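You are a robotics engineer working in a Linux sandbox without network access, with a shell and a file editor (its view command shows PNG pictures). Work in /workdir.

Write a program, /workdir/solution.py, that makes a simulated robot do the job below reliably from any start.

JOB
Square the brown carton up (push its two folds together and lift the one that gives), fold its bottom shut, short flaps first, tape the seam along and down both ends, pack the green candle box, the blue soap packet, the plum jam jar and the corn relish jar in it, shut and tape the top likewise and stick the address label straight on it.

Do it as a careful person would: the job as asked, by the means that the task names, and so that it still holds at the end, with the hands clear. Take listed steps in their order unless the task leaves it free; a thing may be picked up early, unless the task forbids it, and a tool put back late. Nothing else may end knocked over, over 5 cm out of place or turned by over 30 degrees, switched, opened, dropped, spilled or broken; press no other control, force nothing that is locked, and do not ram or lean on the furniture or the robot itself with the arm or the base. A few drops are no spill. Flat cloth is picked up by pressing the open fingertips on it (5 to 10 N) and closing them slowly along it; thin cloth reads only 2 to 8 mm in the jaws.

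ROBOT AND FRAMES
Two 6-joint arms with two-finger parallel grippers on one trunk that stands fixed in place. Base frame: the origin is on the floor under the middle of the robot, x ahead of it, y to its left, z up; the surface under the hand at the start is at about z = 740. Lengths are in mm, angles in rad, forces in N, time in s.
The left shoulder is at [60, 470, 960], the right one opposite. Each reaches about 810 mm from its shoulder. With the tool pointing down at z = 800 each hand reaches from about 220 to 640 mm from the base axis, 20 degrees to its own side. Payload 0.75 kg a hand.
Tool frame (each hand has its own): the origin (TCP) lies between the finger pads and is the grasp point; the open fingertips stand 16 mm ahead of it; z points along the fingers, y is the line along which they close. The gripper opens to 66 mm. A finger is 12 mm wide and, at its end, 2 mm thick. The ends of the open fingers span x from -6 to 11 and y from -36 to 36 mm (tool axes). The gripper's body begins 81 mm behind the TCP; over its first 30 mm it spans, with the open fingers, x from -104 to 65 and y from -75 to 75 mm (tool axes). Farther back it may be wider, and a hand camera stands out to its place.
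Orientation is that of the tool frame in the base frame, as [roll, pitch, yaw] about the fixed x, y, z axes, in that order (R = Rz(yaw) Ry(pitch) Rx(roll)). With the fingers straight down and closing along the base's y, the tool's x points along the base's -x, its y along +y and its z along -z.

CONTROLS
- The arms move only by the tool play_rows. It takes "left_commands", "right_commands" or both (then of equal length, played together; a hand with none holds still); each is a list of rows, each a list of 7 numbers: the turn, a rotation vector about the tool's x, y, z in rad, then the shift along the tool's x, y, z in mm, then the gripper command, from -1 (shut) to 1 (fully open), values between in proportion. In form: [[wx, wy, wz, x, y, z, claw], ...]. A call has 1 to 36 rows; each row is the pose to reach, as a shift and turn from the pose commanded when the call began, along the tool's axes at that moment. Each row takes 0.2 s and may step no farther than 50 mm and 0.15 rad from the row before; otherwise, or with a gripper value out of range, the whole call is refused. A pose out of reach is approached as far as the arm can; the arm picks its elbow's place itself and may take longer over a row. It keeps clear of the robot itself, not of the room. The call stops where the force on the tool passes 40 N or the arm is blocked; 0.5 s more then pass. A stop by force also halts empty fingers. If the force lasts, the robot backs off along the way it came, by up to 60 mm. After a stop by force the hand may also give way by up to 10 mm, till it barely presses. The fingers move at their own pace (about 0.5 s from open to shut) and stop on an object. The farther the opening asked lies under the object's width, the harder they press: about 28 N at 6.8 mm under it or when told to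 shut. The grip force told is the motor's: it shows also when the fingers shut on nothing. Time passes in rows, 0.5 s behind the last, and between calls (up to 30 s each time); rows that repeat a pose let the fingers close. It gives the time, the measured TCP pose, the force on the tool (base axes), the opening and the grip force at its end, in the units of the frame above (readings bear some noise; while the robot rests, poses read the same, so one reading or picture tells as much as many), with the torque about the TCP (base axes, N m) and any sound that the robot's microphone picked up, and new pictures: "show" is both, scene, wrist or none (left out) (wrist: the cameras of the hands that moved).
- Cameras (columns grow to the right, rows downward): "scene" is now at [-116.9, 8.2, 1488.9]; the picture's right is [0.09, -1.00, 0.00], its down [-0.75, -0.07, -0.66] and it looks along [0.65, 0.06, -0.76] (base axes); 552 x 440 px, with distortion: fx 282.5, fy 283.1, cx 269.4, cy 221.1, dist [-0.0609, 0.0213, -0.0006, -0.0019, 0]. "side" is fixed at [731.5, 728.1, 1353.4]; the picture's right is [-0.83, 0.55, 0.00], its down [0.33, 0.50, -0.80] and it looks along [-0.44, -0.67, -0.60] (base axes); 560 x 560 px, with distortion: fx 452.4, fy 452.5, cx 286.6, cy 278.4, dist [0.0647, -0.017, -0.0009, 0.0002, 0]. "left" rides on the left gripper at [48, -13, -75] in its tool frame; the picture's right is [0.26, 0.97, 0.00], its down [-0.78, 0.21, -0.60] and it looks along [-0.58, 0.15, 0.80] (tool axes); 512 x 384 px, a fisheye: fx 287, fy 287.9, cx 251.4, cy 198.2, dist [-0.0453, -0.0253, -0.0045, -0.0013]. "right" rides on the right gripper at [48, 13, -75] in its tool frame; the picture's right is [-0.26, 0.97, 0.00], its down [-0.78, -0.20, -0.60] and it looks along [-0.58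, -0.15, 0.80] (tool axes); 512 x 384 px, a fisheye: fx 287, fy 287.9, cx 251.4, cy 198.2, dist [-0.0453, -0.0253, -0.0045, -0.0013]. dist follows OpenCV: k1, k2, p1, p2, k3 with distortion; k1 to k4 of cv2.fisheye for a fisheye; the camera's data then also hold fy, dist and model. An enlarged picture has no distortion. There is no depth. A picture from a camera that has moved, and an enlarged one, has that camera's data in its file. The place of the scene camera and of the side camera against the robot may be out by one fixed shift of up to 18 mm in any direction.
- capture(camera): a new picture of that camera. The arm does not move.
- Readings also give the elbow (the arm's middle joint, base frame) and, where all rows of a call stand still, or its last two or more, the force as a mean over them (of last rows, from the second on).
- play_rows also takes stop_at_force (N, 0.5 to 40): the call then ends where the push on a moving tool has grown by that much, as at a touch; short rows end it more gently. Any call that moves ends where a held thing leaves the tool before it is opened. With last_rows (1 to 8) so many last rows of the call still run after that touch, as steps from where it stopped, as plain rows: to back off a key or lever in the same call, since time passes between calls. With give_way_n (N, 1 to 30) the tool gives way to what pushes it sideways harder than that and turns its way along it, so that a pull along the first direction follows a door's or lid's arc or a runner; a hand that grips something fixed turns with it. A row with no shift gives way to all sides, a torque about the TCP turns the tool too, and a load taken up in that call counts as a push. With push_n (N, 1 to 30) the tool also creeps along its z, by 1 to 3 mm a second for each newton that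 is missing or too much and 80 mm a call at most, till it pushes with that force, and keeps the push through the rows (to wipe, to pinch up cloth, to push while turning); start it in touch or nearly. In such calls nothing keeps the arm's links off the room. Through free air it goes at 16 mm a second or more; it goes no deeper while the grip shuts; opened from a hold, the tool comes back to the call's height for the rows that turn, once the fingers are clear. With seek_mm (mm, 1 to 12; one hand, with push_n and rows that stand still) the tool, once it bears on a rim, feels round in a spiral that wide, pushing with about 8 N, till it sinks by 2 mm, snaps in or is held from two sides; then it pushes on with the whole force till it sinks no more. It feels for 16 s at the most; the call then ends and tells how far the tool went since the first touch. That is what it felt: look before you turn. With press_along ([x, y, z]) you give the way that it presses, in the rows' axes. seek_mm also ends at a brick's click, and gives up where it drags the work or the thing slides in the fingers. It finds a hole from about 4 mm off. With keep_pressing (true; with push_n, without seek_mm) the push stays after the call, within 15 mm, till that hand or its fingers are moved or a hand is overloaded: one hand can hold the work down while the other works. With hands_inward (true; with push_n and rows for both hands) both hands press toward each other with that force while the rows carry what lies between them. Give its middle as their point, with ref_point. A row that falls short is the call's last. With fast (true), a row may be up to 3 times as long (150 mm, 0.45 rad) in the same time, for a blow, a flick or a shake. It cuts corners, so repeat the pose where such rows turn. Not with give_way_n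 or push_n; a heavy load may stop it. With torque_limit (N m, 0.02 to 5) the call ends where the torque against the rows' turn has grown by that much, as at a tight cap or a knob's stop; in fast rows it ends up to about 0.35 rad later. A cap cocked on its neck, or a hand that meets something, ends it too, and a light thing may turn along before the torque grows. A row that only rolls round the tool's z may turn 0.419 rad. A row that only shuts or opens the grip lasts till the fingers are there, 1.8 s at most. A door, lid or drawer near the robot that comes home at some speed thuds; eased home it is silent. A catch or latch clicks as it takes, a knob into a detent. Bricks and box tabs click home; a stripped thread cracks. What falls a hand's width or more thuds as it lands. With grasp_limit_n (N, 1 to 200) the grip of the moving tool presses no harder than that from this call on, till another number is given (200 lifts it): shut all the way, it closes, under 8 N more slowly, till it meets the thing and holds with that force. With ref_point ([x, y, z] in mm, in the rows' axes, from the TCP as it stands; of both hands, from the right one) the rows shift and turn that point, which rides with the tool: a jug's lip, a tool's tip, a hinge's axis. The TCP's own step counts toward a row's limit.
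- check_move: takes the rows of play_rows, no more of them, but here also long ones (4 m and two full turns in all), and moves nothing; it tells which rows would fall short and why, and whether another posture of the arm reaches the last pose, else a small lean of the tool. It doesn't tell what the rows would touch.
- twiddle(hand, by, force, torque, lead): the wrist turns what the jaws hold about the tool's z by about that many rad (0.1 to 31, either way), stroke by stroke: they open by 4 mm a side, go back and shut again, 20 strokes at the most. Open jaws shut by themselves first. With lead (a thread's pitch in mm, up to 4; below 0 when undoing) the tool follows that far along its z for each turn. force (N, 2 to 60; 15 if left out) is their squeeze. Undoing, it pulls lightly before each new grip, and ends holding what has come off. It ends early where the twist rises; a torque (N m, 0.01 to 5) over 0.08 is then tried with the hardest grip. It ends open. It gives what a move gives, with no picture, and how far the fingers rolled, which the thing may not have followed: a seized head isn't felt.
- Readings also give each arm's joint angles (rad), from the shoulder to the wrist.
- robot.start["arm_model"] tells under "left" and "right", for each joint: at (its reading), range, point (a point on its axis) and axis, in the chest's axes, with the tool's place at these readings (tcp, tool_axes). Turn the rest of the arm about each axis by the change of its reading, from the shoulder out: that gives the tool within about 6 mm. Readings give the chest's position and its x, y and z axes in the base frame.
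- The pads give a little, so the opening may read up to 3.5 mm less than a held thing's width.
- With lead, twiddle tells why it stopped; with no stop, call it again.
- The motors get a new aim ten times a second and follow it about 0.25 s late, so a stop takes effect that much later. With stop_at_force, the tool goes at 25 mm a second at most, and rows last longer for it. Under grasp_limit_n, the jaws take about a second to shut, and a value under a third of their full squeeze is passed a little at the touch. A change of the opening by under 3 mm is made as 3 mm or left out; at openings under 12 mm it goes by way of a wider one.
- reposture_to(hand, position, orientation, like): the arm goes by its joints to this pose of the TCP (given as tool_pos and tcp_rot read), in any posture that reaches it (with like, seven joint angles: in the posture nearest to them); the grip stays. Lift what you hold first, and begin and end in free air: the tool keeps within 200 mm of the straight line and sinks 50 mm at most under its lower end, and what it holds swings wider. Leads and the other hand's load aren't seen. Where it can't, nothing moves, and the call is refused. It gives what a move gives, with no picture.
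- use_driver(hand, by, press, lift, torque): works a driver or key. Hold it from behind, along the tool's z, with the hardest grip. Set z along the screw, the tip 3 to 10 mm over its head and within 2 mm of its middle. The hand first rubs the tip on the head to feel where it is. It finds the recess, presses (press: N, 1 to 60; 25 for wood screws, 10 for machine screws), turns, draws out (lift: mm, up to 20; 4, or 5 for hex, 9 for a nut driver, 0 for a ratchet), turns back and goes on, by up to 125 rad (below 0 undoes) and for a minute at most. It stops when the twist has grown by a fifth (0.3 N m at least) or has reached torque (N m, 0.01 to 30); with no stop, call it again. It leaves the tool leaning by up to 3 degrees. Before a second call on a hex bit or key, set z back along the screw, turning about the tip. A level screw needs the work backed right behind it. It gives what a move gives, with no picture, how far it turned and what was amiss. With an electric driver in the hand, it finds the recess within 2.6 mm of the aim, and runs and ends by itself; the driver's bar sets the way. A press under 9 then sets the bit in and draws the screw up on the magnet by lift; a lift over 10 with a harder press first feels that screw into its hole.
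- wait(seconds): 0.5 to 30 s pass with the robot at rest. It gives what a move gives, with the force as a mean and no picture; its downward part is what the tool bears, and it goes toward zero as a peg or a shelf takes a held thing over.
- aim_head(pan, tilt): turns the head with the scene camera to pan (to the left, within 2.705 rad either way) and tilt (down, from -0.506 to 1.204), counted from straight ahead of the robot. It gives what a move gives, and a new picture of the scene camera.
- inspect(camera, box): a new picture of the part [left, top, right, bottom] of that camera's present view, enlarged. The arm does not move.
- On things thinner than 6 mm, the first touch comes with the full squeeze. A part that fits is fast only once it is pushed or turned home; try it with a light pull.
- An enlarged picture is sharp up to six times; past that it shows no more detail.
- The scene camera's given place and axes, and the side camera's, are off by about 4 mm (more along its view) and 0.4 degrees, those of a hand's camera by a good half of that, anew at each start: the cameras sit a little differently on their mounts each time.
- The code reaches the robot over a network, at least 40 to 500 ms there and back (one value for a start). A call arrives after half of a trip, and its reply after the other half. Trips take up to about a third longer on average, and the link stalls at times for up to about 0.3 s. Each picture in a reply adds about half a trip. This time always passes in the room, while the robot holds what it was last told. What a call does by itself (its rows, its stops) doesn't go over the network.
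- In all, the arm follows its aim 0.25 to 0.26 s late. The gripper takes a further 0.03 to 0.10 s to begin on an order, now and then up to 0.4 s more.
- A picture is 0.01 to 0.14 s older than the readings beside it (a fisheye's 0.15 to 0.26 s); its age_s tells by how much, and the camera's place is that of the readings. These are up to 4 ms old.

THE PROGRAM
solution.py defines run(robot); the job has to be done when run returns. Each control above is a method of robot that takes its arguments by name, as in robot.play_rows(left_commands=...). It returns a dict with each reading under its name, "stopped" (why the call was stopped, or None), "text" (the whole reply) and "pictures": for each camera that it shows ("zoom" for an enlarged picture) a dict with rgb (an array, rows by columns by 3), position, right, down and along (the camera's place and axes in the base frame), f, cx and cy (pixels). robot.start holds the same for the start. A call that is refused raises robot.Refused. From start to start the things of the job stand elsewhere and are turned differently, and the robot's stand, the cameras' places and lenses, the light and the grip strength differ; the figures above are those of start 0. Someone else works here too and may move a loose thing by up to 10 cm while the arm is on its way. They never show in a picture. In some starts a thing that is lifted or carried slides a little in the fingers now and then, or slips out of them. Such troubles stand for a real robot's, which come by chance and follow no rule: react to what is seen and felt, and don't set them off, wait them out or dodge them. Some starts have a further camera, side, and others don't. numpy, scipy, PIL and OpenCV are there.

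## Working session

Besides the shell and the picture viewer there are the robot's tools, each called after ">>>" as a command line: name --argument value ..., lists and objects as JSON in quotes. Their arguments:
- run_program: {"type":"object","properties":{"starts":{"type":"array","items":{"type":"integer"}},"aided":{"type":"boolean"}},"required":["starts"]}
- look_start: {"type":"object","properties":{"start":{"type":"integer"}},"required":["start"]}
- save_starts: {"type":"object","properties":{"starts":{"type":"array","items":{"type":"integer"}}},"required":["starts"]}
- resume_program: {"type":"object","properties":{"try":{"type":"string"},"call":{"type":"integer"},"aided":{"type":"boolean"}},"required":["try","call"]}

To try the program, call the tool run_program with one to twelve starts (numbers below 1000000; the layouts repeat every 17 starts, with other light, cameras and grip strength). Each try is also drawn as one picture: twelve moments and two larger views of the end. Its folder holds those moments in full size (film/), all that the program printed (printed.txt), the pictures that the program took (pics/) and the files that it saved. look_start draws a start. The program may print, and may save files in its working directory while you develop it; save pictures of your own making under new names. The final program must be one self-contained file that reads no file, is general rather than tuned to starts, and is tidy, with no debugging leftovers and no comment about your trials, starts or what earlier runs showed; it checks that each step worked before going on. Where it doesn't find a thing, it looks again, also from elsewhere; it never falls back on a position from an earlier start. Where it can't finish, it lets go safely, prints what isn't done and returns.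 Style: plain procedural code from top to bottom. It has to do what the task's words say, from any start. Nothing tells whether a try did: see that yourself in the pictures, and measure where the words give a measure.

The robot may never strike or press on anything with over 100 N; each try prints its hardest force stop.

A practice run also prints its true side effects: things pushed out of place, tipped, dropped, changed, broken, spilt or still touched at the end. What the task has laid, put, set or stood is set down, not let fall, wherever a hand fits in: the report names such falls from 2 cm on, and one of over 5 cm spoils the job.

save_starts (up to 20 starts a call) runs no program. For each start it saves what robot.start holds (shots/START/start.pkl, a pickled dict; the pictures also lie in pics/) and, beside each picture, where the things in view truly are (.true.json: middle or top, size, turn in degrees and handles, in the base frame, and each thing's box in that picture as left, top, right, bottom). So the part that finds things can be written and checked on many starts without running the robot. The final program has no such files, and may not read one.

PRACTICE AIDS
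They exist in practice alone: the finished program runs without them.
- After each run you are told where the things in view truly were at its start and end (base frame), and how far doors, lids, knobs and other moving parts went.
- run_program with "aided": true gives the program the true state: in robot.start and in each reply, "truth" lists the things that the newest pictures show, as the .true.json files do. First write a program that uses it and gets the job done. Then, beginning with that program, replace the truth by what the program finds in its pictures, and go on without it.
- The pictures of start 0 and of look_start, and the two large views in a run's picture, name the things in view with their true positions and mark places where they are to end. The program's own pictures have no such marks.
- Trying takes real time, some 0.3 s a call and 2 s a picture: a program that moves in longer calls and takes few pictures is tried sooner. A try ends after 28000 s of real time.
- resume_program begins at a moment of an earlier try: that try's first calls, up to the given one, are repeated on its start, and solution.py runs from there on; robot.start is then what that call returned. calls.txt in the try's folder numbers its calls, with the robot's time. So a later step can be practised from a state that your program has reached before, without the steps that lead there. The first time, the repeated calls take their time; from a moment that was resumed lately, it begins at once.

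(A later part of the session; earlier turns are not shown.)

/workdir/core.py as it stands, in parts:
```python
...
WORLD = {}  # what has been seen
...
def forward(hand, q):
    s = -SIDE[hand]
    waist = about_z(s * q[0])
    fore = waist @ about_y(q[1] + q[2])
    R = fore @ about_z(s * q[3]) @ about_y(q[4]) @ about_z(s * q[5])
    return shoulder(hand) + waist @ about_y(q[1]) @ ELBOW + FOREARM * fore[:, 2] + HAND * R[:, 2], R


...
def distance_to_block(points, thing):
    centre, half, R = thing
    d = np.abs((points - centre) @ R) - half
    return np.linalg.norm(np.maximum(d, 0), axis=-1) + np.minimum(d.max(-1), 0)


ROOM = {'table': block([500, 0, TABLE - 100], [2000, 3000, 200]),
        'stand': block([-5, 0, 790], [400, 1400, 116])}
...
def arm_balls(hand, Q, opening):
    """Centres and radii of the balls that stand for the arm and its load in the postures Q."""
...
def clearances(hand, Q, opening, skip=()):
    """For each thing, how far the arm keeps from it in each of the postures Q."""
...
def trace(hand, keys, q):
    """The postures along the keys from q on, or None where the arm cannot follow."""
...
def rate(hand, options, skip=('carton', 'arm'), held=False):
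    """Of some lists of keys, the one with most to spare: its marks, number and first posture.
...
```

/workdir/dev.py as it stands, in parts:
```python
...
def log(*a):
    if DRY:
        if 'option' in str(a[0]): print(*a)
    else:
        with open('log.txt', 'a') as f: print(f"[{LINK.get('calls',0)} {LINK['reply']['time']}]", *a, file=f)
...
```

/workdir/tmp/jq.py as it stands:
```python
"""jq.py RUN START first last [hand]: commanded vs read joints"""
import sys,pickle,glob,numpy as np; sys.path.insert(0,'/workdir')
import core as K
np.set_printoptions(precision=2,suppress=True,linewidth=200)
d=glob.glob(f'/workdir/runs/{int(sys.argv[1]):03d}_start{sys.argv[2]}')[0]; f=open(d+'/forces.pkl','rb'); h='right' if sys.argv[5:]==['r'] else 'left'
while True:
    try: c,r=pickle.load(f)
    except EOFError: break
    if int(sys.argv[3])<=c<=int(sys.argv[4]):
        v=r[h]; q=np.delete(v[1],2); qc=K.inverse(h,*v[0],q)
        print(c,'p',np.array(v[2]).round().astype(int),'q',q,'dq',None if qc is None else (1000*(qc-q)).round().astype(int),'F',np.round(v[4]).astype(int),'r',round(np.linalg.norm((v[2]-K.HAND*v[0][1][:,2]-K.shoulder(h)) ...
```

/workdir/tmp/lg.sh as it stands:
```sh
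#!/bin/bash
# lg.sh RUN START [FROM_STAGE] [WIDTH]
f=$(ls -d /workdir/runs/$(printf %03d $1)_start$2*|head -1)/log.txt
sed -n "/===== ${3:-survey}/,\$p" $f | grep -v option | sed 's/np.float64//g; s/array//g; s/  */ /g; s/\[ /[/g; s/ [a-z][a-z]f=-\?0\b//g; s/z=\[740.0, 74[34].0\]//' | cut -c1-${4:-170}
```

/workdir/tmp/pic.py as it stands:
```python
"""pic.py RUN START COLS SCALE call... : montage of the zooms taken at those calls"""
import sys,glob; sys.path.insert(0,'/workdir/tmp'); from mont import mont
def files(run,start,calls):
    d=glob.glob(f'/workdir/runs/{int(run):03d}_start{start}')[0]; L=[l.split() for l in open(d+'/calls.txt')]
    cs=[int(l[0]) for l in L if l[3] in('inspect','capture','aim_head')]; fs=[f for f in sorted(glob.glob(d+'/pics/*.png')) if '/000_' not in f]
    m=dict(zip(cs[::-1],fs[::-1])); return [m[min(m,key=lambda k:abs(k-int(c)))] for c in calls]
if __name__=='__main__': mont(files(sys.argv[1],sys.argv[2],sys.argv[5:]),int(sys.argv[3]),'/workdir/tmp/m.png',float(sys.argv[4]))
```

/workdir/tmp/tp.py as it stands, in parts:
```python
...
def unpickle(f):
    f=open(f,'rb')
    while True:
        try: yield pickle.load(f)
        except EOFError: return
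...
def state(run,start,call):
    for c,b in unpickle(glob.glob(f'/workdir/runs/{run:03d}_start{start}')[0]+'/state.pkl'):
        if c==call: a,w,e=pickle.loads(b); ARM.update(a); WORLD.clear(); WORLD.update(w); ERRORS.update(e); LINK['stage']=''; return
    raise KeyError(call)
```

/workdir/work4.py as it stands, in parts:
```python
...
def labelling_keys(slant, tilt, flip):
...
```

```bash
cd /workdir && export OMP_NUM_THREADS=1; grep -n "clearance(" core.py look1.py sight.py work*.py | cut -c1-160; grep -n "feeder" look1.py sight.py work*.py | cut -c1-200; python3 tmp/jq.py 93 49 568 578 r; python3 tmp/jq.py 93 49 586 589 r; cat > tmp/t1.py <<'E'
exec(open('/workdir/tmp/tp.py').read())
state(93,49,567)
print(WORLD['things']['address label'],WORLD['blocks']['feeder'])
for c,r in unpickle('/workdir/runs/093_start49/forces.pkl'):
    if c in (569,571,577,586,588):
        q=np.delete(r['right'][1],2); C,rad=arm_balls('right',q,36); d=distance_to_block(C[0],ROOM['stand'])-rad
        print(c,d.min().round(),C[0][d.argmin()],rad[d.argmin()],'wrist',forward('right',q)[0]-200*forward('right',q)[1][:,2])
for tilt in (10,22,34):
  for slant in (40,25,10,-5,-20):
    for flip in (1,-1):
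        k=labelling_keys(slant,tilt,flip); s,i,q=rate('right',[k],('carton','arm','feeder'))
        if q is not None:
            Q=trace('right',k[:3],q); c=clearances('right',Q,36); print(tilt,slant,flip,round(s),{n:round(c[n].min()) for n in ('stand','feeder','table')},(k[0][0]-200*k[0][1][:,2]).round())
E
python3 tmp/t1.py; python3 tmp/pic.py 93 49 2 1 570 583
```

```text
core.py:417:def clearance(hand, Q, opening, skip=()):
core.py:479:    room_start, room_goal = clearance(hand, [start, goal], opening) - 2
core.py:489:        lack = max(0, (need - clearance(hand, path, opening)).max())
look1.py:56:    room = clearance(hand, found, OPEN, ('arm',))
look1.py:165:        WORLD['blocks']['feeder'] = block(centre + R @ [0, 14, -37], [120, 142, 78], R)
work1.py:88:    """Two fingertips slide the flat carton out from under the robot's stand and away from the feeder."""
work1.py:97:        aside = 12 - room_along('right', fold_path('right', [2, 8, 30], fold_ways()['right']), 'feeder')
work4.py:90:                    lambda: look_at('address label'), ('carton', 'arm', 'feeder'))['right']
568 p [ 308 -540 1084] q [-0.27 -0.32  1.82 -0.    1.66 -0.04] dq [ 15 -18 -18 -24  13  18] F [ 1  0 -3] r 257
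569 p [ 297 -322  856] q [-0.09  0.48  2.88  2.13  1.44 -1.79] dq [-78 114  30 126 -41 -64] F [2 0 2] r 111
571 p [ 297 -322  855] q [-0.09  0.48  2.88  2.13  1.43 -1.78] dq [-76 113  31 129 -33 -72] F [ 1  0 -2] r 110
573 p [ 297 -322  855] q [-0.09  0.48  2.88  2.13  1.43 -1.78] dq [-79 112  30 125 -35 -71] F [ 0  0 -3] r 111
575 p [ 297 -322  855] q [-0.09  0.48  2.88  2.13  1.43 -1.78] dq [-79 112  30 125 -35 -72] F [ 1  0 -3] r 111
577 p [ 297 -322  855] q [-0.09  0.48  2.88  2.13  1.43 -1.78] dq [-218  -42   58 -205  -41  -35] F [ 3  0 -3] r 127
578 p [ 297 -322  855] q [-0.09  0.48  2.88  2.13  1.43 -1.78] dq [-1  1  0  0  1  0] F [ 2  0 -3] r 127
586 p [ 308 -332  860] q [-0.14  0.49  2.85  2.09  1.46 -1.73] dq [ -22  101   52  160  -64 -128] F [3 0 1] r 121
588 p [ 308 -332  860] q [-0.14  0.49  2.85  2.1   1.46 -1.73] dq [ -20  102   53  159  -64 -128] F [3 0 1] r 121
(array([ 404.8, -342.1,  815. ]), np.float64(-126.13484536587686)) (array([ 416.1, -350.3,  778. ]), array([60., 71., 39.]), array([[-0.6,  0.8,  0. ],
       [-0.8, -0.6,  0. ],
       [ 0. ,  0. ,  1. ]]))
569 17.0 [ 208.9 -449.3  895.5] 33.0 wrist [ 186.8 -481.2  905.3]
571 16.0 [ 215.2 -354.   872.7] 16.0 wrist [ 186.7 -481.2  905.2]
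577 16.0 [ 215.2 -354.   872.7] 16.0 wrist [ 186.7 -481.2  905.2]
586 17.0 [ 214.9 -457.8  893.9] 33.0 wrist [ 191.7 -489.2  902.3]
588 17.0 [ 215.  -457.8  893.9] 33.0 wrist [ 191.7 -489.2  902.3]
10 10 1 -17 {'stand': -35, 'feeder': -23, 'table': 18} [ 165. -500.  853.]
10 10 -1 -20 {'stand': -37, 'feeder': -23, 'table': 18} [ 162. -497.  853.]
10 -5 1 9 {'stand': -10, 'feeder': -27, 'table': 18} [ 217. -542.  853.]
10 -5 -1 -18 {'stand': -37, 'feeder': -27, 'table': 18} [ 214. -540.  853.]
10 -20 1 28 {'stand': 51, 'feeder': -27, 'table': 18} [ 279. -568.  853.]
10 -20 -1 0 {'stand': -14, 'feeder': -27, 'table': 18} [ 275. -567.  853.]
22 40 1 -3 {'stand': -18, 'feeder': -14, 'table': 42} [ 114. -381.  896.]
22 40 -1 -3 {'stand': -19, 'feeder': -15, 'table': 42} [ 113. -377.  896.]
22 25 1 -1 {'stand': -13, 'feeder': -17, 'table': 42} [ 138. -439.  896.]
22 25 -1 -1 {'stand': -14, 'feeder': -18, 'table': 42} [ 136. -436.  896.]
22 10 1 18 {'stand': 1, 'feeder': -22, 'table': 42} [ 175. -490.  896.]
22 10 -1 4 {'stand': -13, 'feeder': -22, 'table': 42} [ 173. -487.  896.]
22 -5 1 34 {'stand': 24, 'feeder': -22, 'table': 42} [ 225. -529.  896.]
22 -5 -1 6 {'stand': -13, 'feeder': -22, 'table': 42} [ 222. -527.  896.]
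22 -20 1 28 {'stand': 57, 'feeder': -22, 'table': 42} [ 283. -554.  896.]
22 -20 -1 7 {'stand': -7, 'feeder': -22, 'table': 42} [ 279. -553.  896.]
34 40 1 1 {'stand': -15, 'feeder': -12, 'table': 57} [ 139. -375.  936.]
34 40 -1 1 {'stand': -16, 'feeder': -13, 'table': 57} [ 138. -371.  936.]
34 25 1 4 {'stand': -2, 'feeder': -16, 'table': 57} [ 160. -427.  936.]
34 25 -1 2 {'stand': -4, 'feeder': -17, 'table': 57} [ 158. -423.  936.]
34 10 1 33 {'stand': 21, 'feeder': -20, 'table': 57} [ 194. -472.  936.]
34 10 -1 26 {'stand': 9, 'feeder': -20, 'table': 57} [ 191. -469.  936.]
34 -5 1 34 {'stand': 42, 'feeder': -20, 'table': 57} [ 238. -507.  936.]
34 -5 -1 28 {'stand': 9, 'feeder': -20, 'table': 57} [ 235. -505.  936.]
34 -20 1 28 {'stand': 63, 'feeder': -20, 'table': 57} [ 290. -529.  936.]
34 -20 -1 27 {'stand': 13, 'feeder': -20, 'table': 57} [ 287. -528.  936.]
```

View /workdir/tmp/m.png

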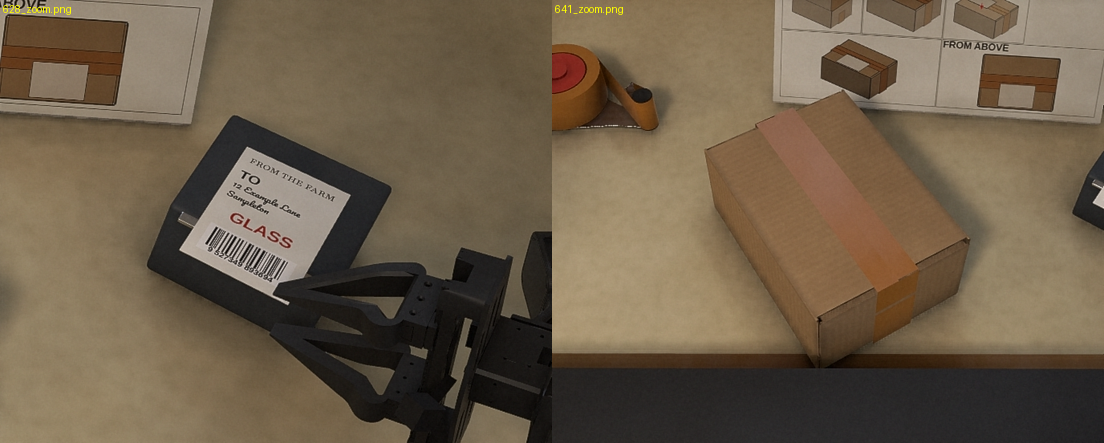

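```bash
cd /workdir && export OMP_NUM_THREADS=1; cat > tmp/yaws.py <<'E'
import sys,glob,re
for d in sorted(glob.glob(f'/workdir/runs/{int(sys.argv[1]):03d}_start*')):
    out=[]; last=''
    for l in open(d+'/log.txt'):
        m=re.search(r'look \[ *(-?\d+)\. +(-?\d+)\.\] yaw (-?\d+)',l)
        if m: last='%s,%s,%s'%m.groups()
        m=re.search(r'option: yaw (\d+)',l)
        if m: out.append('>'+m.group(1))
        m=re.search(r'===== (take_gun|tape_far_end|turn_over|turn_for_taping2|stick_label)',l)
        if m: out.append({'take_gun':'G','tape_far_end':'F','turn_over':'FLIP','turn_for_taping2':'UP','stick_label':'LAB'}[m.group(1)]+':'+last)
        if 'TROUBLE' in l: out.append('!')
    o=[]
    for x in out:
        if x not in o[-2:]: o.append(x)
    print(d[-2:],' '.join(o)[:260])
E
python3 tmp/yaws.py 93; for s in 45 46; do grep -n "tape \[\|TROUBLE" runs/093_start$s/log.txt | grep -v saw | sed 's/  */ /g' | cut -c1-170 | head -12; done
```

```text
36 >32 G:390,8,31 F:388,6,31 FLIP:387,14,30 UP:398,-3,23 >32 G:395,1,34 F:394,-0,35 ! G:401,3,36 G:396,-5,36 !
38 >32 G:364,3,33 F:363,1,33 FLIP:367,7,34 UP:371,-2,23 >32 G:373,7,33 F:373,6,33 LAB:375,13,31
39 >42 G:366,2,42 F:366,0,42 FLIP:369,3,45 ! FLIP:368,2,45 FLIP:372,-2,45 ! FLIP:375,-4,45
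41 >32 G:364,14,36 F:362,10,36 FLIP:358,16,36 UP:368,3,24 >32 G:364,8,33 F:362,6,33 LAB:364,10,32
43 >32 G:370,12,34 F:370,9,34 FLIP:365,12,35 UP:376,2,24 >32 ! G:384,4,30 F:384,3,31 ! G:387,3,31 G:389,2,32 ! G:393,-1,34
44 >32 G:392,6,33 F:390,4,33 FLIP:403,9,35 UP:396,-0,24 >32 ! G:399,1,32 F:399,-0,33 !
45 >38 G:363,7,39 F:362,5,39 ! G:380,18,43 F:380,16,42 FLIP:371,44,43 ! FLIP:372,42,43 FLIP:373,42,43 !
46 >36 G:364,11,37 F:364,10,37 FLIP:362,14,37 UP:370,28,24 >42 G:362,10,42 F:362,9,43 ! G:367,11,43 F:367,11,43 LAB:366,12,43
47 >32 G:360,12,34 F:360,9,35 FLIP:358,12,36 UP:366,23,23 >32 G:372,11,32 F:371,8,32 !
48 >32 G:361,14,34 F:359,11,34 FLIP:365,20,34 UP:372,6,23 >32 G:367,4,31 ! G:367,3,32 F:368,2,32 ! G:371,6,32 G:373,4,33 !
49 >32 G:371,5,33 F:369,3,33 FLIP:372,7,34 UP:368,5,24 >32 G:373,-1,31 F:370,-4,31 LAB:372,0,31 !
50 >38 G:370,-1,38 F:370,-2,38 FLIP:379,1,40 UP:377,56,25 >44 G:360,-2,38 F:360,-3,38 LAB:362,5,36
218:[343 618.2] tape [16. 14. 15. -1. -1. -1. 0. 11. 11. 10. 10. 10. 9. 9. 9. 11. 11. 10. 9.]
219:[343 618.2] tape [20. 20. 20.]
220:[343 618.2] TROUBLE the tape does not cover the seam and both ends seal:2199
324:[483 882.7] tape [16. 16. 16. 12. 12. 11. 11. 11. 10. 11. 10. 9. 11. 10. 9. 9. 10. 9. 10.]
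325:[483 882.7] tape [22. 21. 20.]
335:[486 897.9] TROUBLE the right hand cannot reach [465. -58. 855.] turn_top_up:2206 g:2327 turn_over:1840 approach:526 choose:2268 choose:456
346:[498 931.4] TROUBLE the right hand cannot reach [465. -58. 855.] turn_top_up:2206 g:2327 turn_over:1840 approach:526 choose:2268 choose:456
357:[510 964.8] TROUBLE the right hand cannot reach [466. -59. 855.] turn_top_up:2206 g:2327 turn_over:1840 approach:526 choose:2268 choose:456
368:[522 997.8] TROUBLE the right hand cannot reach [466. -60. 855.] turn_top_up:2206 g:2327 turn_over:1840 approach:526 choose:2268 choose:456
369:[529 1015.0] TROUBLE given up
167:[275 524.3] tape [16. 15. 15. 16. 13. 12. 12. 12. 12. 11. 11. 10. 9. 10. 10. 10. 10. 10. 10.]
168:[275 524.3] tape [21. 21. 21.]
325:[535 1022.6] tape [14. 14. 14. 17. 16. 14. 13. 12. 11. 12. 12. 11. 11. 11. 11. 11. 10. 10. 11.]
326:[535 1022.6] tape [19. -1. 0.]
327:[535 1022.6] TROUBLE the tape does not cover the seam and both ends seal:2199
402:[653 1241.8] tape [14. 14. 13. 17. 16. 14. 12. 12. 12. 12. 12. 11. 11. 10. 10. 11. 10. 10. 11.]
403:[653 1241.8] tape [19. 18. 20.]
```

```bash
cd /workdir && bash tmp/lg.sh 93 45 'tape_along' 150 | head -32 | sed 's/heard: //; s/roller //'; echo; bash tmp/lg.sh 93 46 'tape_far_end() #' 150 | head -28| sed 's/heard: //; s/roller //'
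```

```text
[239 432.9] ===== tape_along()
[240 432.9] look [362. 5.] yaw 39 wall 91 m 0.90 err [-5. -0. -0. 0.] bbf=90 fbf=90 lbf=93 rbf=94
[245 437.0] held [18. -7. -8. -1. -13. 1.] m 0.61 [-111. -13. 20.] err c [-7. 9. -1.] h [-10. 9. -1.]
[247 438.4] held [17. -4. -7. -2. -10. -1.] m 0.69 [-118. 13. 26.] err c [-7. 11. 1.] h [-6. 7. 0.]
[250 440.6] held [16. -2. -5. -2. -9. -2.] m 0.65 [-116. 1. 27.] err c [-7. 10. 1.] h [-2. 4. -0.]
[251 441.8] [-112. 1. 22.] lag [0, 1, 0] F [1, 1, 2] 21.9 
[252 442.8] [-113. 1. 18.] lag [1, 1, 0] F [-1, 0, 3] 21.9 
[253 443.7] [-113. 1. 14.] lag [1, 1, 0] F [0, 1, 1] 21.9 
[254 444.6] [-112. -1. 14.] lag [1, 1, -4] F [0, 2, -2] 21.9 
[255 445.5] [-113. -2. 13.] lag [2, 0, -8] F [0, 1, -3] 21.9 
[256 446.4] [-113. -3. 13.] lag [2, 0, -12] F [1, 2, -6] 21.9 
[257 447.4] [-114. -5. 13.] lag [2, 0, -15] F [2, 1, -6] 21.9 
[258 448.2] [-114. -6. 13.] lag [2, -1, -19] F [0, 1, -9] 21.9 
[259 449.2] [-115. -6. 12.] lag [2, -2, -23] F [1, 1, -10] 21.9 
[260 450.7] [-95. -4. 13.] lag [2, -3, -23] F [3, 4, -4] 21.9 
[262 453.8] !! ['snap, rip']
[262 455.7] [-53. -3. 13.] lag [3, -4, -24] F [3, 5, -3] 21.9 snap, rip
[263 455.7] !! ['rip, rip']
[263 457.6] [-11. -4. 13.] lag [3, -3, -24] F [1, 5, -4] 21.9 rip, rip
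[264 457.6] !! ['rip']
[264 459.6] [32. -3. 13.] lag [4, -3, -24] F [1, 5, -5] 21.9 rip
[265 459.6] !! ['rip']
[265 461.5] [72. -7. 13.] lag [4, -1, -24] F [2, -4, -7] 21.9 rip
[266 461.5] !! ['rip']
[266 463.4] [119. -6. 13.] lag [3, -2, -24] F [1, -2, -7] 21.9 rip
[266 463.4] ===== tape_far_end()
[267 463.4] look [378. 10.] yaw 41 wall 90 m 0.70 err [2. -2. 2. -1.] bbf=90 fbf=91 lbf=95 rbf=96
[269 470.1] look [380. 11.] yaw 42 wall 90 m 0.69 err [3. -2. 3. -0.] bbf=90 fbf=91 lbf=95 rbf=96
[274 480.4] [158. -1. 22.] lag [1, 2, -1] F [4, -6, 4] 21.9 
[277 484.2] held [13. 1. -2. 1. -11. 2.] m 0.50 [158. -11. -13.] err c [2. 1. -3.] h [2. 3. -2.]
[279 485.6] held [10. 3. -0. 1. -11. 2.] m 0.49 [155. -0. 1.] err c [6. -1. -5.] h [6. 2. -4.]
[281 486.9] held [7. 5. 1. 1. -11. 2.] m 0.51 [154. -3. 3.] err c [9. -2. -7.] h [8. 0. -6.]

[495 929.5] ===== tape_far_end() #
[496 929.5] look [362. 10.] yaw 42 wall 92 m 0.94 err [-7. 7. 0. 1.] btf=90 ftf=90 ltf=90 rtf=90
[498 936.8] look [362. 10.] yaw 42 wall 92 m 0.91 err [-7. 7. 0. 2.] btf=90 ftf=90 ltf=90 rtf=90
[503 947.0] [158. 4. 27.] lag [0, -2, -5] F [2, -4, 2] 21.7 
[506 950.8] held [8. 1. -3. 2. -7. 1.] m 0.66 [153. -7. -7.] err c [-3. 11. -2.] h [-4. 14. -1.]
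[511 955.0] held [6. 3. -1. 1. -7. 1.] m 0.65 [154. -1. 3.] err c [-1. 11. -4.] h [-1. 14. -2.]
[512 958.1] [118. -0. 9.] lag [-1, 0, -6] F [-3, 5, 5] 21.7 
[513 959.1] [118. -0. 9.] lag [-1, 0, -6] F [-4, 4, 6] 21.7 
[514 959.1] !! ['rip']
[514 962.9] [122. -2. 7.] lag [-5, -1, -9] F [-4, 4, 4] 21.7 rip
[515 964.4] [104. -1. 7.] lag [-1, 0, -7] F [-4, 5, 4] 21.7 
[516 964.4] !! ['rip']
[516 966.8] [103. -5. -17.] lag [-1, 2, -8] F [1, -3, -5] 23.1 rip
[518 972.2] !! ['rip, rip']
[518 977.4] [86. -6. -4.] lag [-2, -2, -16] F [-2, 4, 1] 23.2 rip, rip
[519 977.4] !! ['rip']
[519 980.6] [162. 30. 50.] lag [1, 0, 0] F [-2, 5, 7] 22.0 rip
[520 982.0] ===== put_gun_back() #
[521 982.0] !! ['snap']
[523 985.7] held [12. -2. -4. 1. -7. -4.] m 0.56 [341. 148. 103.] err c [-8. 13. -4.] h [3. 13. -9.]
[535 1022.6] look [364. 13.] yaw 42 wall 91 m 0.94 err [-5. 9. -0. 3.] 
[535 1022.6] tape [14. 14. 14. 17. 16. 14. 13. 12. 11. 12. 12. 11. 11. 11. 11. 11. 10. 10. 11.]
[535 1022.6] tape [19. -1. 0.]
[535 1022.6] TROUBLE the tape does not cover the seam and both ends seal:2199
[542 1032.6] marks [6327. 6145. 4225.]
[543 1032.6] look [364. 12.] yaw 42 wall 91 m 0.94 err [-6. 8. -0. 3.] 
[544 1032.6] saw tape [542. 420. -86.] m 0.73 err [-8. 2. 1.]
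[544 1032.6] ===== fold_long_flaps() #
```

```bash
cd /workdir && export OMP_NUM_THREADS=1; grep -n "===== tape_far_end\|===== put_gun" runs/093_start36/log.txt | head -4; a=$(grep "===== tape_far_end" runs/093_start36/log.txt | head -1 | sed 's/^\[\([0-9]*\).*/\1/'); python3 tmp/jq.py 93 36 $((a+5)) $((a+26)) | cut -c1-140;  a=$(grep "===== tape_far_end() #" runs/093_start36/log.txt | head -1 | sed 's/^\[\([0-9]*\).*/\1/'); echo; python3 tmp/jq.py 93 36 $((a+5)) $((a+16)) | cut -c1-140
```

```text
148:[243 408.6] ===== tape_far_end()
165:[264 453.6] ===== put_gun_back()
303:[499 857.7] ===== tape_far_end() #
248 p [ 523   91 1145] q [ 0.57  0.27  1.73 -0.56 -0.72  0.76] dq [-1 14 -6  3 -6  8] F [-5  2  1] r 411
249 p [ 524   93 1146] q [ 0.56  0.27  1.73 -0.56 -0.72  0.76] dq [ 2 14 -6  4 -6 15] F [-2  2  2] r 411
250 p [ 665  181 1111] q [ 0.29  0.57  1.33 -0.92 -0.73  1.84] dq [ -1  -1 -12  12  -6  21] F [-7  3 -4] r 496
251 p [710 213 978] q [ 0.22  0.84  1.25 -0.87 -0.8   2.31] dq [ -2  -6  -7  13 -10  15] F [-7  1 -2] r 524
252 p [711 215 976] q [ 0.22  0.84  1.25 -0.85 -0.79  2.31] dq [ -2 -63  14  18  -5   4] F [ 8 -2 -8] r 523
254 p [708 212 979] q [ 0.21  0.83  1.24 -0.96 -0.78  2.45] dq [ -4 -63  -7   3  -4  23] F [ 0 -1 -8] r 525
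256 p [679 196 979] q [ 0.26  0.75  1.39 -0.85 -0.79  2.36] dq [  3 -52  11   3  -3 -18] F [ 7 -2 -5] r 501
257 p [679 196 979] q [ 0.26  0.75  1.4  -0.85 -0.79  2.36] dq [  3 -52   9   2  -1 -17] F [ 8 -2 -4] r 501
258 p [689 215 969] q [ 0.23  0.77  1.39 -0.84 -0.79  2.31] dq [ 34 -59  17   7  -9  16] F [15  3 -6] r 506
259 p [689 215 969] q [ 0.23  0.77  1.39 -0.84 -0.79  2.31] dq [ 35 -60  18   8  -9  16] F [15  4 -6] r 506
260 p [690 214 922] q [ 0.23  0.87  1.38 -0.77 -0.84  2.21] dq [ 28  -1  -3   2 -17  16] F [ 0  6 -1] r 505
261 p [ 654  176 1020] q [ 0.31  0.64  1.49 -0.78 -0.78  1.75] dq [  3 -57   9  14   0   7] F [ 7 -2 -7] r 482
262 p [ 586  134 1080] q [ 0.45  0.41  1.68 -0.63 -0.71  1.24] dq [ 19 -48  11  21  -4  23] F [ 9  1 -5] r 437
263 p [ 563  153 1188] q [ 0.41  0.21  1.61 -0.94 -0.62  1.37] dq [  5 -46 -17   3   4   8] F [ 1  0 -7] r 414
264 p [ 563  152 1188] q [ 0.41  0.21  1.61 -0.94 -0.61  1.37] dq [  3 -46 -17   3   2   8] F [ 2  1 -7] r 414
265 p [ 578  349 1163] q [ 0.09  0.1   1.98 -0.5  -0.89  0.69] dq [ -1  -8   8   8 -11  -7] F [ 2  0 -3] r 351
266 p [ 577  349 1162] q [ 0.09  0.1   1.99 -0.51 -0.89  0.68] dq [  1  -8 -14   8  -5 -14] F [-4  0 -4] r 352
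267 p [ 577  347 1163] q [ 0.09  0.1   1.98 -0.51 -0.89  0.67] dq [  5  -8 -15   7   3  -9] F [-5  0 -5] r 351
269 p [ 583  356 1078] q [ 0.17  0.23  2.11 -0.14 -1.02  0.34] dq [  4   2   6   9 -16  -4] F [ 1  0 -2] r 343

504 p [ 532   91 1061] q [ 0.59  0.42  1.81 -0.37 -0.87  0.54] dq [-1  9 -6  1 -2 16] F [-3  4  1] r 413
505 p [ 532   91 1061] q [ 0.59  0.42  1.81 -0.37 -0.87  0.54] dq [-1  9 -6  1 -2 16] F [-4  2  2] r 413
506 p [ 532   92 1061] q [ 0.58  0.42  1.81 -0.37 -0.87  0.54] dq [ 0  9 -6  1 -2 18] F [-4  4  0] r 413
507 p [ 668  192 1026] q [ 0.29  0.67  1.46 -0.68 -0.83  1.56] dq [ -5  -1 -18  -5  -3  29] F [-7  2 -3] r 487
508 p [710 224 896] q [ 0.22  0.98  1.28 -0.67 -0.88  2.09] dq [ -6  -1 -10  -5 -10  28] F [-7  2 -2] r 514
509 p [711 226 889] q [ 0.22  1.    1.27 -0.68 -0.88  2.11] dq [ -5  -5  -5   4 -10  19] F [-7  2 -2] r 514
511 p [702 227 867] q [ 0.21  0.99  1.31 -0.75 -0.85  2.19] dq [ -7 -96  11  -8   1  28] F [ 11  -3 -13] r 507
512 p [701 227 862] q [ 0.21  0.99  1.31 -0.77 -0.84  2.19] dq [  -5 -129   11   11   -7   28] F [ 0  1 -3] r 507
513 p [701 227 862] q [ 0.21  0.99  1.31 -0.77 -0.84  2.19] dq [ 1  1 -1  1  1  0] F [ 0  0 -4] r 507
514 p [701 227 862] q [ 0.21  0.99  1.31 -0.77 -0.84  2.19] dq [ 1  1 -1  1  1  0] F [ 0 -1 -3] r 507
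515 p [719 244 882] q [ 0.17  0.99  1.23 -0.88 -0.81  2.32] dq [  1 -29 -20  -6   6  18] F [-3  2 -6] r 522
```

```bash
cd /workdir && cat > tmp/near.py <<'E'
import sys,glob,re,numpy as np
V=lambda s:np.array([float(x) for x in s.split()])
for run in sys.argv[1:]:
 for d in sorted(glob.glob(f'/workdir/runs/{int(run):03d}_start*')):
    on=False
    for l in open(d+'/log.txt'):
        if '===== tape_along' in l: on=True; rolls=[]; top='#' in l
        elif '=====' in l and on:
            on=False
            i=[k for k,r in enumerate(rolls) if r[0][0]>-100][0]
            print(d[-2:],'top' if top else 'bot','rel c',(ec-ce).round().astype(int)[:2],'h',(eh-ce).round().astype(int)[:2],'x',hx.astype(int),'| b',int(rolls[i-1][0][1]),'c',int(rolls[i-1][0][2]),'true b~',round(rolls[i-1][0][1]-(ec-ce)[1]-(ec-eh)[1]),'press:',sum(r[1].count('rip') for r in rolls[:i]),[(int(r[0][1]),r[1].count('rip')) for r in rolls[i:i+6]])
        if not on: continue
        m=re.search(r'look \[.*yaw (\d+).*err \[(.*?)\]',l)
        if m and not rolls: y=np.radians(float(m.group(1))); e=V(m.group(2)); ce=np.array([e[0]*np.cos(y)+e[1]*np.sin(y),-e[0]*np.sin(y)+e[1]*np.cos(y)-2*e[2],0])
        m=re.search(r'held \[(.*?)\].*err c \[(.*?)\] h \[(.*?)\]',l)
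        if m and not rolls: hx,ec,eh=map(V,m.groups())
        m=re.search(r'\] +roller \[(.*?)\]',l)
        if m and 'held' not in l: rolls.append((V(m.group(1)),l))
E
python3 tmp/near.py 93 | sed 's/  */ /g'
```

```text
36 bot rel c [-1 2] h [2 1] x [ 7 -2 0 -2 -5 -2] | b -4 c 8 true b~ -7 press: 1 [(-2, 1), (-2, 1), (-5, 1), (-6, 1), (-4, 1), (-2, 1)]
36 top rel c [-1 7] h [0 6] x [ 7 -3 -3 -2 -6 -1] | b -4 c 9 true b~ -12 press: 1 [(-2, 1), (-2, 1), (-1, 1), (-5, 1), (-4, 1), (-2, 1)]
38 bot rel c [0 4] h [1 2] x [ 5 0 0 0 -4 -1] | b -3 c 10 true b~ -9 press: 1 [(-1, 1), (-2, 1), (-1, 1), (-3, 1), (-2, 1), (-2, 1)]
38 top rel c [-2 7] h [-2 6] x [ 6 -2 -2 -1 -4 0] | b -4 c 13 true b~ -12 press: 1 [(-3, 1), (-3, 1), (-3, 1), (-5, 1), (-4, 2), (-2, 1)]
39 bot rel c [-2 6] h [-3 7] x [ 1 5 -7 -4 -3 2] | b -2 c 13 true b~ -7 press: 1 [(0, 1), (-1, 1), (-2, 1), (-2, 1), (-2, 1), (-4, 1)]
41 bot rel c [4 0] h [ 6 -3] x [ 6 2 -6 -2 0 -1] | b -2 c 5 true b~ -5 press: 0 [(-1, 1), (0, 1), (0, 1), (0, 1), (-2, 1), (1, 1)]
41 top rel c [-1 3] h [0 3] x [ 4 -2 -8 0 -1 -2] | b -7 c 8 true b~ -10 press: 0 [(-5, 1), (-6, 1), (-6, 1), (-7, 1), (-7, 1), (-5, 1)]
43 bot rel c [0 2] h [2 1] x [ 9 -1 -1 0 -2 0] | b -2 c 5 true b~ -5 press: 0 [(-1, 1), (0, 1), (0, 1), (-2, 1), (-4, 1), (0, 1)]
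43 top rel c [-4 6] h [-3 5] x [ 9 -4 -6 -1 -9 0] | b -7 c 7 true b~ -14 press: 1 [(-3, 1), (-4, 1), (-5, 1), (-5, 2), (-5, 1), (0, 1)]
44 bot rel c [-1 3] h [1 0] x [ 7 -4 2 -1 -4 -2] | b -4 c 11 true b~ -10 press: 1 [(-1, 1), (-1, 1), (0, 1), (-4, 1), (-2, 1), (0, 1)]
44 top rel c [0 4] h [1 2] x [ 6 -2 1 -2 -7 -1] | b -4 c 7 true b~ -10 press: 1 [(-2, 1), (-2, 1), (-3, 1), (-3, 2), (-2, 1), (1, 1)]
45 bot rel c [-3 7] h [2 1] x [16 -2 -5 -2 -9 -2] | b -6 c 12 true b~ -19 press: 0 [(-4, 0), (-3, 1), (-4, 2), (-3, 1), (-7, 1), (-6, 1)]
45 bot rel c [-1 0] h [ 1 -3] x [ 9 -2 -7 -1 -5 -1] | b -3 c 7 true b~ -6 press: 1 [(-1, 1), (-1, 1), (-1, 1), (0, 1), (0, 1), (-2, 1)]
46 bot rel c [1 2] h [1 1] x [10 -3 -7 -1 -4 -1] | b -3 c 8 true b~ -6 press: 1 [(0, 1), (0, 1), (0, 1), (1, 1), (-1, 1), (-2, 1)]
46 top rel c [-1 6] h [-2 6] x [ 8 -5 -5 1 -6 0] | b -4 c 11 true b~ -10 press: 1 [(-4, 1), (-3, 1), (-3, 1), (-3, 1), (-3, 1), (-3, 1)]
46 top rel c [-1 4] h [-2 4] x [ 8 -4 -5 2 -4 0] | b -5 c 10 true b~ -9 press: 1 [(-4, 1), (-4, 1), (-5, 1), (-4, 1), (-3, 1), (-4, 1)]
47 bot rel c [1 4] h [3 2] x [ 6 2 -15 3 -3 -3] | b -1 c 10 true b~ -7 press: 1 [(1, 1), (0, 1), (2, 1), (2, 1), (0, 1), (2, 1)]
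47 top rel c [-1 6] h [0 5] x [ 6 -3 -11 0 -2 -1] | b -5 c 11 true b~ -12 press: 1 [(-5, 1), (-3, 1), (-3, 1), (-6, 1), (-6, 2), (-4, 1)]
48 bot rel c [0 5] h [1 3] x [ 4 2 -5 -1 -4 -2] | b -3 c 10 true b~ -10 press: 1 [(0, 1), (-2, 1), (0, 1), (-2, 1), (-3, 1), (-1, 1)]
48 top rel c [-3 5] h [-3 5] x [ 4 -1 -6 1 -5 -1] | b -6 c 13 true b~ -11 press: 1 [(-5, 1), (-4, 1), (-6, 1), (-8, 1), (-6, 1), (-4, 1)]
49 bot rel c [-1 0] h [0 0] x [ 8 0 -3 -2 -4 -1] | b -2 c 11 true b~ -2 press: 1 [(0, 1), (0, 1), (0, 1), (-2, 1), (-1, 1), (1, 1)]
49 top rel c [-1 3] h [0 2] x [ 5 -1 -1 1 -4 -1] | b -4 c 13 true b~ -8 press: 1 [(-2, 1), (-2, 1), (-2, 1), (-2, 1), (-3, 2), (-1, 1)]
50 bot rel c [0 4] h [0 3] x [-3 5 -6 1 -3 -1] | b -3 c 15 true b~ -8 press: 1 [(-2, 1), (-1, 1), (-3, 1), (-1, 1), (-2, 1), (-6, 1)]
50 top rel c [-1 5] h [-1 6] x [-1 4 -4 1 -4 0] | b -6 c 15 true b~ -10 press: 1 [(-6, 1), (-7, 1), (-6, 1), (-7, 1), (-7, 2), (-9, 1)]
```

```bash
cd /workdir && cat look1.py
```

```text
# ------------------------------------------------------------------ looking

ERRORS = {'left': np.zeros(12), 'right': np.zeros(12), 'scene': np.zeros(6)}


def spin(degrees):
    return Rotation.from_rotvec(np.radians(degrees)).as_matrix()


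def moved(picture, pivot, change):
    """The picture with its camera shifted by change[:3] and turned about a pivot by change[3:]."""
    R = spin(change[3:])
    return {**picture, 'position': pivot + change[:3] + R @ (picture['position'] - pivot),
            'axes': R @ picture['axes']}


def influences(hand, q):
    """How a hand's camera shifts and turns for a degree of each joint, and for errors of its mount."""
    position, R = forward(hand, q)
    columns = [10 * np.r_[p - position, np.degrees(rotvec(M @ R.T))]
               for p, M in (forward(hand, q + d) for d in np.radians(np.eye(6) / 10))]
    return np.c_[np.array(columns).T, np.kron(np.eye(2), R)]


def glance(hand):
    LINK['reply'] = LINK['robot'].wait(seconds=0.5)
    reply = LINK['robot'].capture(camera=hand)
    return moved(develop(reply, hand), reading(hand)[0], influences(hand, joints(hand)) @ ERRORS[hand])


def zoom(point, half):
    """An enlarged picture from the head, half mm to either side of a point."""
    view = WORLD['view']
    size = view['size']
    reach = half * view['f'] / ((point - view['position']) @ view['axes'][:, 2]) * size / size[0]
    centre = np.clip(project(view, point), reach, size - 1 - reach)
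    reply = LINK['robot'].inspect(camera='scene', box=[int(v) for v in (*centre - reach, *centre + reach)])
    picture = develop(reply, 'zoom')
    return moved(picture, picture['position'], ERRORS['scene'])


def viewing_postures(hand, point, direction, spread, distance):
    """Postures from which a hand's camera looks at a point, about along a direction."""
    rng, found = np.random.default_rng(1), []
    mount, view = np.array([48, -13 * SIDE[hand], -75]), axes([-0.58, 0.15 * SIDE[hand], 0.8], Y)
    for _ in range(600):
        ray = unit(direction + [*rng.normal(0, spread, 2), 0])
        R = axes(ray, rng.normal(size=3)) @ view.T
        position = point - distance * ray - R @ mount
        found += [q for q in postures(hand, position, R)
                  if position[0] > 250 and joint_margin(q) > 0.3 and q[4] > 0.4 and abs(q[3]) < 1.7 and q[2] > 0.7]
    if not found:
        raise Trouble(f'the {hand} camera cannot be brought to see {point.round()}')
    room = clearance(hand, found, OPEN, ('arm',))
    return np.array(found)[room >= min(50, np.median(room))]


def most_unlike(found, count):
    picked = [found[0]]
    while len(picked) < count:
        picked.append(found[np.argmax(np.min([np.linalg.norm((found - q) / found.std(0), axis=1) for q in picked], 0))])
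    return sorted(picked, key=lambda q: q[5])


def camera_error(picture, pivot, parts, guess, doubt):
    """How the camera would have to be moved to see the carton where it was thought to be."""
    return fit(picture, evidence(picture, like_flat_card(picture)),
               lambda x: list((np.array(parts) - pivot - x[:3]) @ spin(x[3:]) + pivot),
               guess, [40, 40, 40, 6, 6, 6], [reach for reach in (40, 30, 20, 12, 8, 5, 4, 4) if reach <= doubt])


def solve_errors(views, parts):
    """Put what the cameras see down to the joints' offsets, the mounts and the carton's own place."""
    columns = {'left': slice(0, 12), 'right': slice(12, 24), 'scene': slice(24, 30)}
    spread = np.array([0.7, 0.2, 0.2, 2, 2, 2, 2, 2, 2, 0.3, 0.3, 0.3] * 2 + [8, 8, 8, 0.3, 0.3, 0.3, 50, 50, 5])
    errors = np.zeros(33)
    for doubt in (40, 20, 8):
        normal, right, good = np.diag(spread**-2), np.zeros(33), []
        for camera, picture, pivot, influence in views:
            slopes = np.zeros((6, 33))
            slopes[:, columns[camera]] = influence
            slopes[:, 30:] = -np.c_[np.eye(6)[:, :2], np.r_[np.radians(np.cross(Z, pivot - WORLD['box']['middle'])), Z]]
            error, certainty, match = camera_error(picture, pivot, parts, slopes @ errors, doubt)
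            if doubt == 8: log('   view', camera, error, error - slopes @ errors, round(match, 2))
            if match > 0.6:
                certainty = np.linalg.inv(np.linalg.inv(certainty) + np.diag([0.5, 0.5, 0.5, 0.15, 0.15, 0.15])**2)
                normal += slopes.T @ certainty @ slopes
                right += slopes.T @ certainty @ error
                good.append(camera)
        errors = np.linalg.solve(normal, right)
    if min(good.count(hand) for hand in HANDS) < 3:
        raise Trouble('the cameras do not agree on the carton')
    return {camera: errors[part] for camera, part in columns.items()}


def calibrate():
    """Each hand's camera and the head look at the flat carton, so that all three agree on places."""
    middle, views = WORLD['box']['middle'], []
    for hand in HANDS:
        for q in most_unlike(viewing_postures(hand, middle, -Z, 0.4, 330), 5):
            travel(hand, q, OPEN)
            views.append((hand, glance(hand), reading(hand)[0], influences(hand, joints(hand))))
        park(hand)
    picture = look_at_carton()
    if np.linalg.norm(WORLD['box']['middle'] - middle) > 4:
        raise Trouble('the carton was moved')
    views.append(('scene', picture, picture['position'], np.eye(6)))
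    ERRORS.update(solve_errors(views, carton_parts('lying', carton_guess())))
    for hand in HANDS:
        offset = ARM[hand]['offset'] = np.radians(ERRORS[hand][:6])
        q = ARM[hand]['q'] + offset
        ARM[hand].update(q=q, target=ARM[hand]['target'] + offset, aim=(*forward(hand, q), OPEN))
    look_at_carton()
    look_at_goods()
    look_at('address label')
    look_for(['leaflet'], WORLD['things']['leaflet'][0], 340)


def carton_guess(yaw=0, wall=0):
    box = WORLD['box']
    return np.r_[box['middle'], yaw_of(box['u']) + yaw, box['wall'] + wall, box['folds'],
                 [90 * (box['state'] == 'upright')] * 4]


def find_carton(picture, yaws, walls, reach):
    state, flat = WORLD['box']['state'], WORLD['box']['wall'] < 5 and walls == (0,)
    upper, lower = {'lying': (1, 1), 'standing': (10, 4), 'upright': (12, 0.1)}[state]
    spread = [30, 30, 0.1 if state == 'lying' else 1, 10, 0.1 if flat else 2 if state == 'upright' else 10,
              *[upper] * 4, *[lower] * 4]
    likeness = like_flat_card(picture) if flat else like_card(picture)
    return locate(picture, evidence(picture, likeness), lambda x: carton_parts(state, x),
                  [carton_guess(yaw, wall) for yaw in yaws for wall in walls], spread, reach)


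def look_at_carton(yaws=(0, -12, 12), walls=(0,), reach=130):
    for half in (290, 380, 480):
        picture = zoom(WORLD['blocks']['carton'][0], half)
        x, match, _ = find_carton(picture, yaws, walls, reach)
        saw_carton(x, match)
        if match > 0.5:
            set_box(middle=x[:2], u=heading(x[3]), wall=x[4])
            return picture
        yaws, walls, reach = range(-48, 49, 12), (0, -20, 20), reach + 60
    raise Trouble('the carton is not to be seen')


def likeliest(picture, changes, yaws=(0,)):
    """Of some changes that may have come over the carton, the first, unless a picture speaks for another."""
    before, marks = WORLD['box'], []
    for change in changes:
        WORLD['box'] = {**before, **change}
        marks.append(find_carton(picture, yaws, (0,), 30 * len(yaws))[2])
    WORLD['box'] = before
    log('   marks', np.round(marks))
    marks[0] += 0.08 * abs(marks[0])
    return changes[int(np.argmax(marks))]


def set_thing(name, x):
    centre, R = np.array([x[0], x[1], TABLE + LOOKS[name][1]]), turn(Z, x[2])
    WORLD['things'][name] = centre, x[2]
    if name == 'address label':
        WORLD['blocks']['feeder'] = block(centre + R @ [0, 14, -37], [120, 142, 78], R)
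    elif name == 'leaflet':
        WORLD['blocks'][name] = block(centre + R @ turn(Y, -54) @ [0, 0, -30], [336, 426, 66], R @ turn(Y, -54))
    else:
        WORLD['blocks'][name] = block(centre, GOODS.get(name, (307, 125, 58)), R)


def find(picture, name, place, yaws, reach):
    """Look for a thing round a place in a picture, note it if it is there, and say how well it matches."""
    likeness = LOOKS[name][2](picture)
    signs = 2 * likeness - 1 if name == 'address label' else evidence(picture, likeness)
    if 'jar' in name:
        centre, yaw = WORLD['things']['red tape gun']
        signs = np.minimum(signs, 1 - silhouette(picture, thing_parts('red tape gun', [*centre[:2], yaw])))
    x, match, _ = locate(picture, signs, lambda x: thing_parts(name, x), [(*place[:2], yaw) for yaw in yaws],
                         [30, 30, 0.1 if 'jar' in name else 15], reach)
    saw_thing(name, x, match)
    if match > 0.3:
        set_thing(name, x)
    return match


def turns_of(name, yaw):
    return [0] if 'jar' in name else yaw + np.arange(-80, 81, 16) / (1.6 if name in ('leaflet', 'address label') else 1)


def look_for(names, place, half, yaw=0):
    """Find things with the head camera, in ever wider views."""
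    for wider in (1, 1.35, 1.8):
        picture = zoom(place, wider * half)
        names = [name for name in names if find(picture, name, place, turns_of(
            name, WORLD['things'].get(name, (place, yaw))[1]), 1.2 * wider * half) <= 0.3]
        if not names:
            return
    raise Trouble(f'the {names[0]} is not to be seen')


def look_at(name):
    look_for([name], WORLD['things'][name][0], 260 if name == 'red tape gun' else 180)


def look_at_goods():
    names = [name for name in ('red tape gun', *GOODS) if name in WORLD['blocks']]
    places = np.array([WORLD['things'][name][0] for name in names])
    look_for(names, (places.min(0) + places.max(0)) / 2, 300)


def look_from_hand(name):
    """Where the left hand's camera does not see a thing close by, the head looks for it."""
    centre, yaw = WORLD['things'][name]
    match = find(glance('left'), name, centre, [yaw], 30)
    if match < (0.3 if np.linalg.norm(WORLD['things'][name][0] - centre) < 12 else 0.6):
        set_thing(name, [*centre[:2], yaw])
        if WORLD.pop('confirmed', None) != name:
            park('left')
            look_at_goods()
            WORLD['confirmed'] = np.linalg.norm(WORLD['things'][name][0] - centre) < 8 and name


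def choose_station():
    WORLD['station'] = np.array([np.clip(WORLD['box']['middle'][0] - 55, 365, 392), 5, TABLE])


def survey():
    """Find everything on the table."""
    WORLD.update(blocks={}, things={})
    CASTS.clear()
    park(*HANDS)
    view = develop(LINK['robot'].aim_head(pan=0.0, tilt=0.9), 'scene')
    WORLD['view'] = {key: view[key] for key in ('position', 'axes', 'f', 'middle', 'size')}
    set_box(state='lying', middle=on_plane(view, view['middle'] + [0, 20], TABLE), u=Y, wall=2.2, folds=[0, 0, 0, 0])
    look_at_carton(range(-30, 31, 15), reach=250)
    look_at_carton()
    middle = WORLD['box']['middle']
    look_for(['red tape gun', *GOODS], middle + [60, 390, 0], 340, -90)
    look_for(['address label'], middle + [100, -300, 75], 260, -90)
    look_for(['leaflet'], middle + [360, 0, 130], 420)
    choose_station()
```

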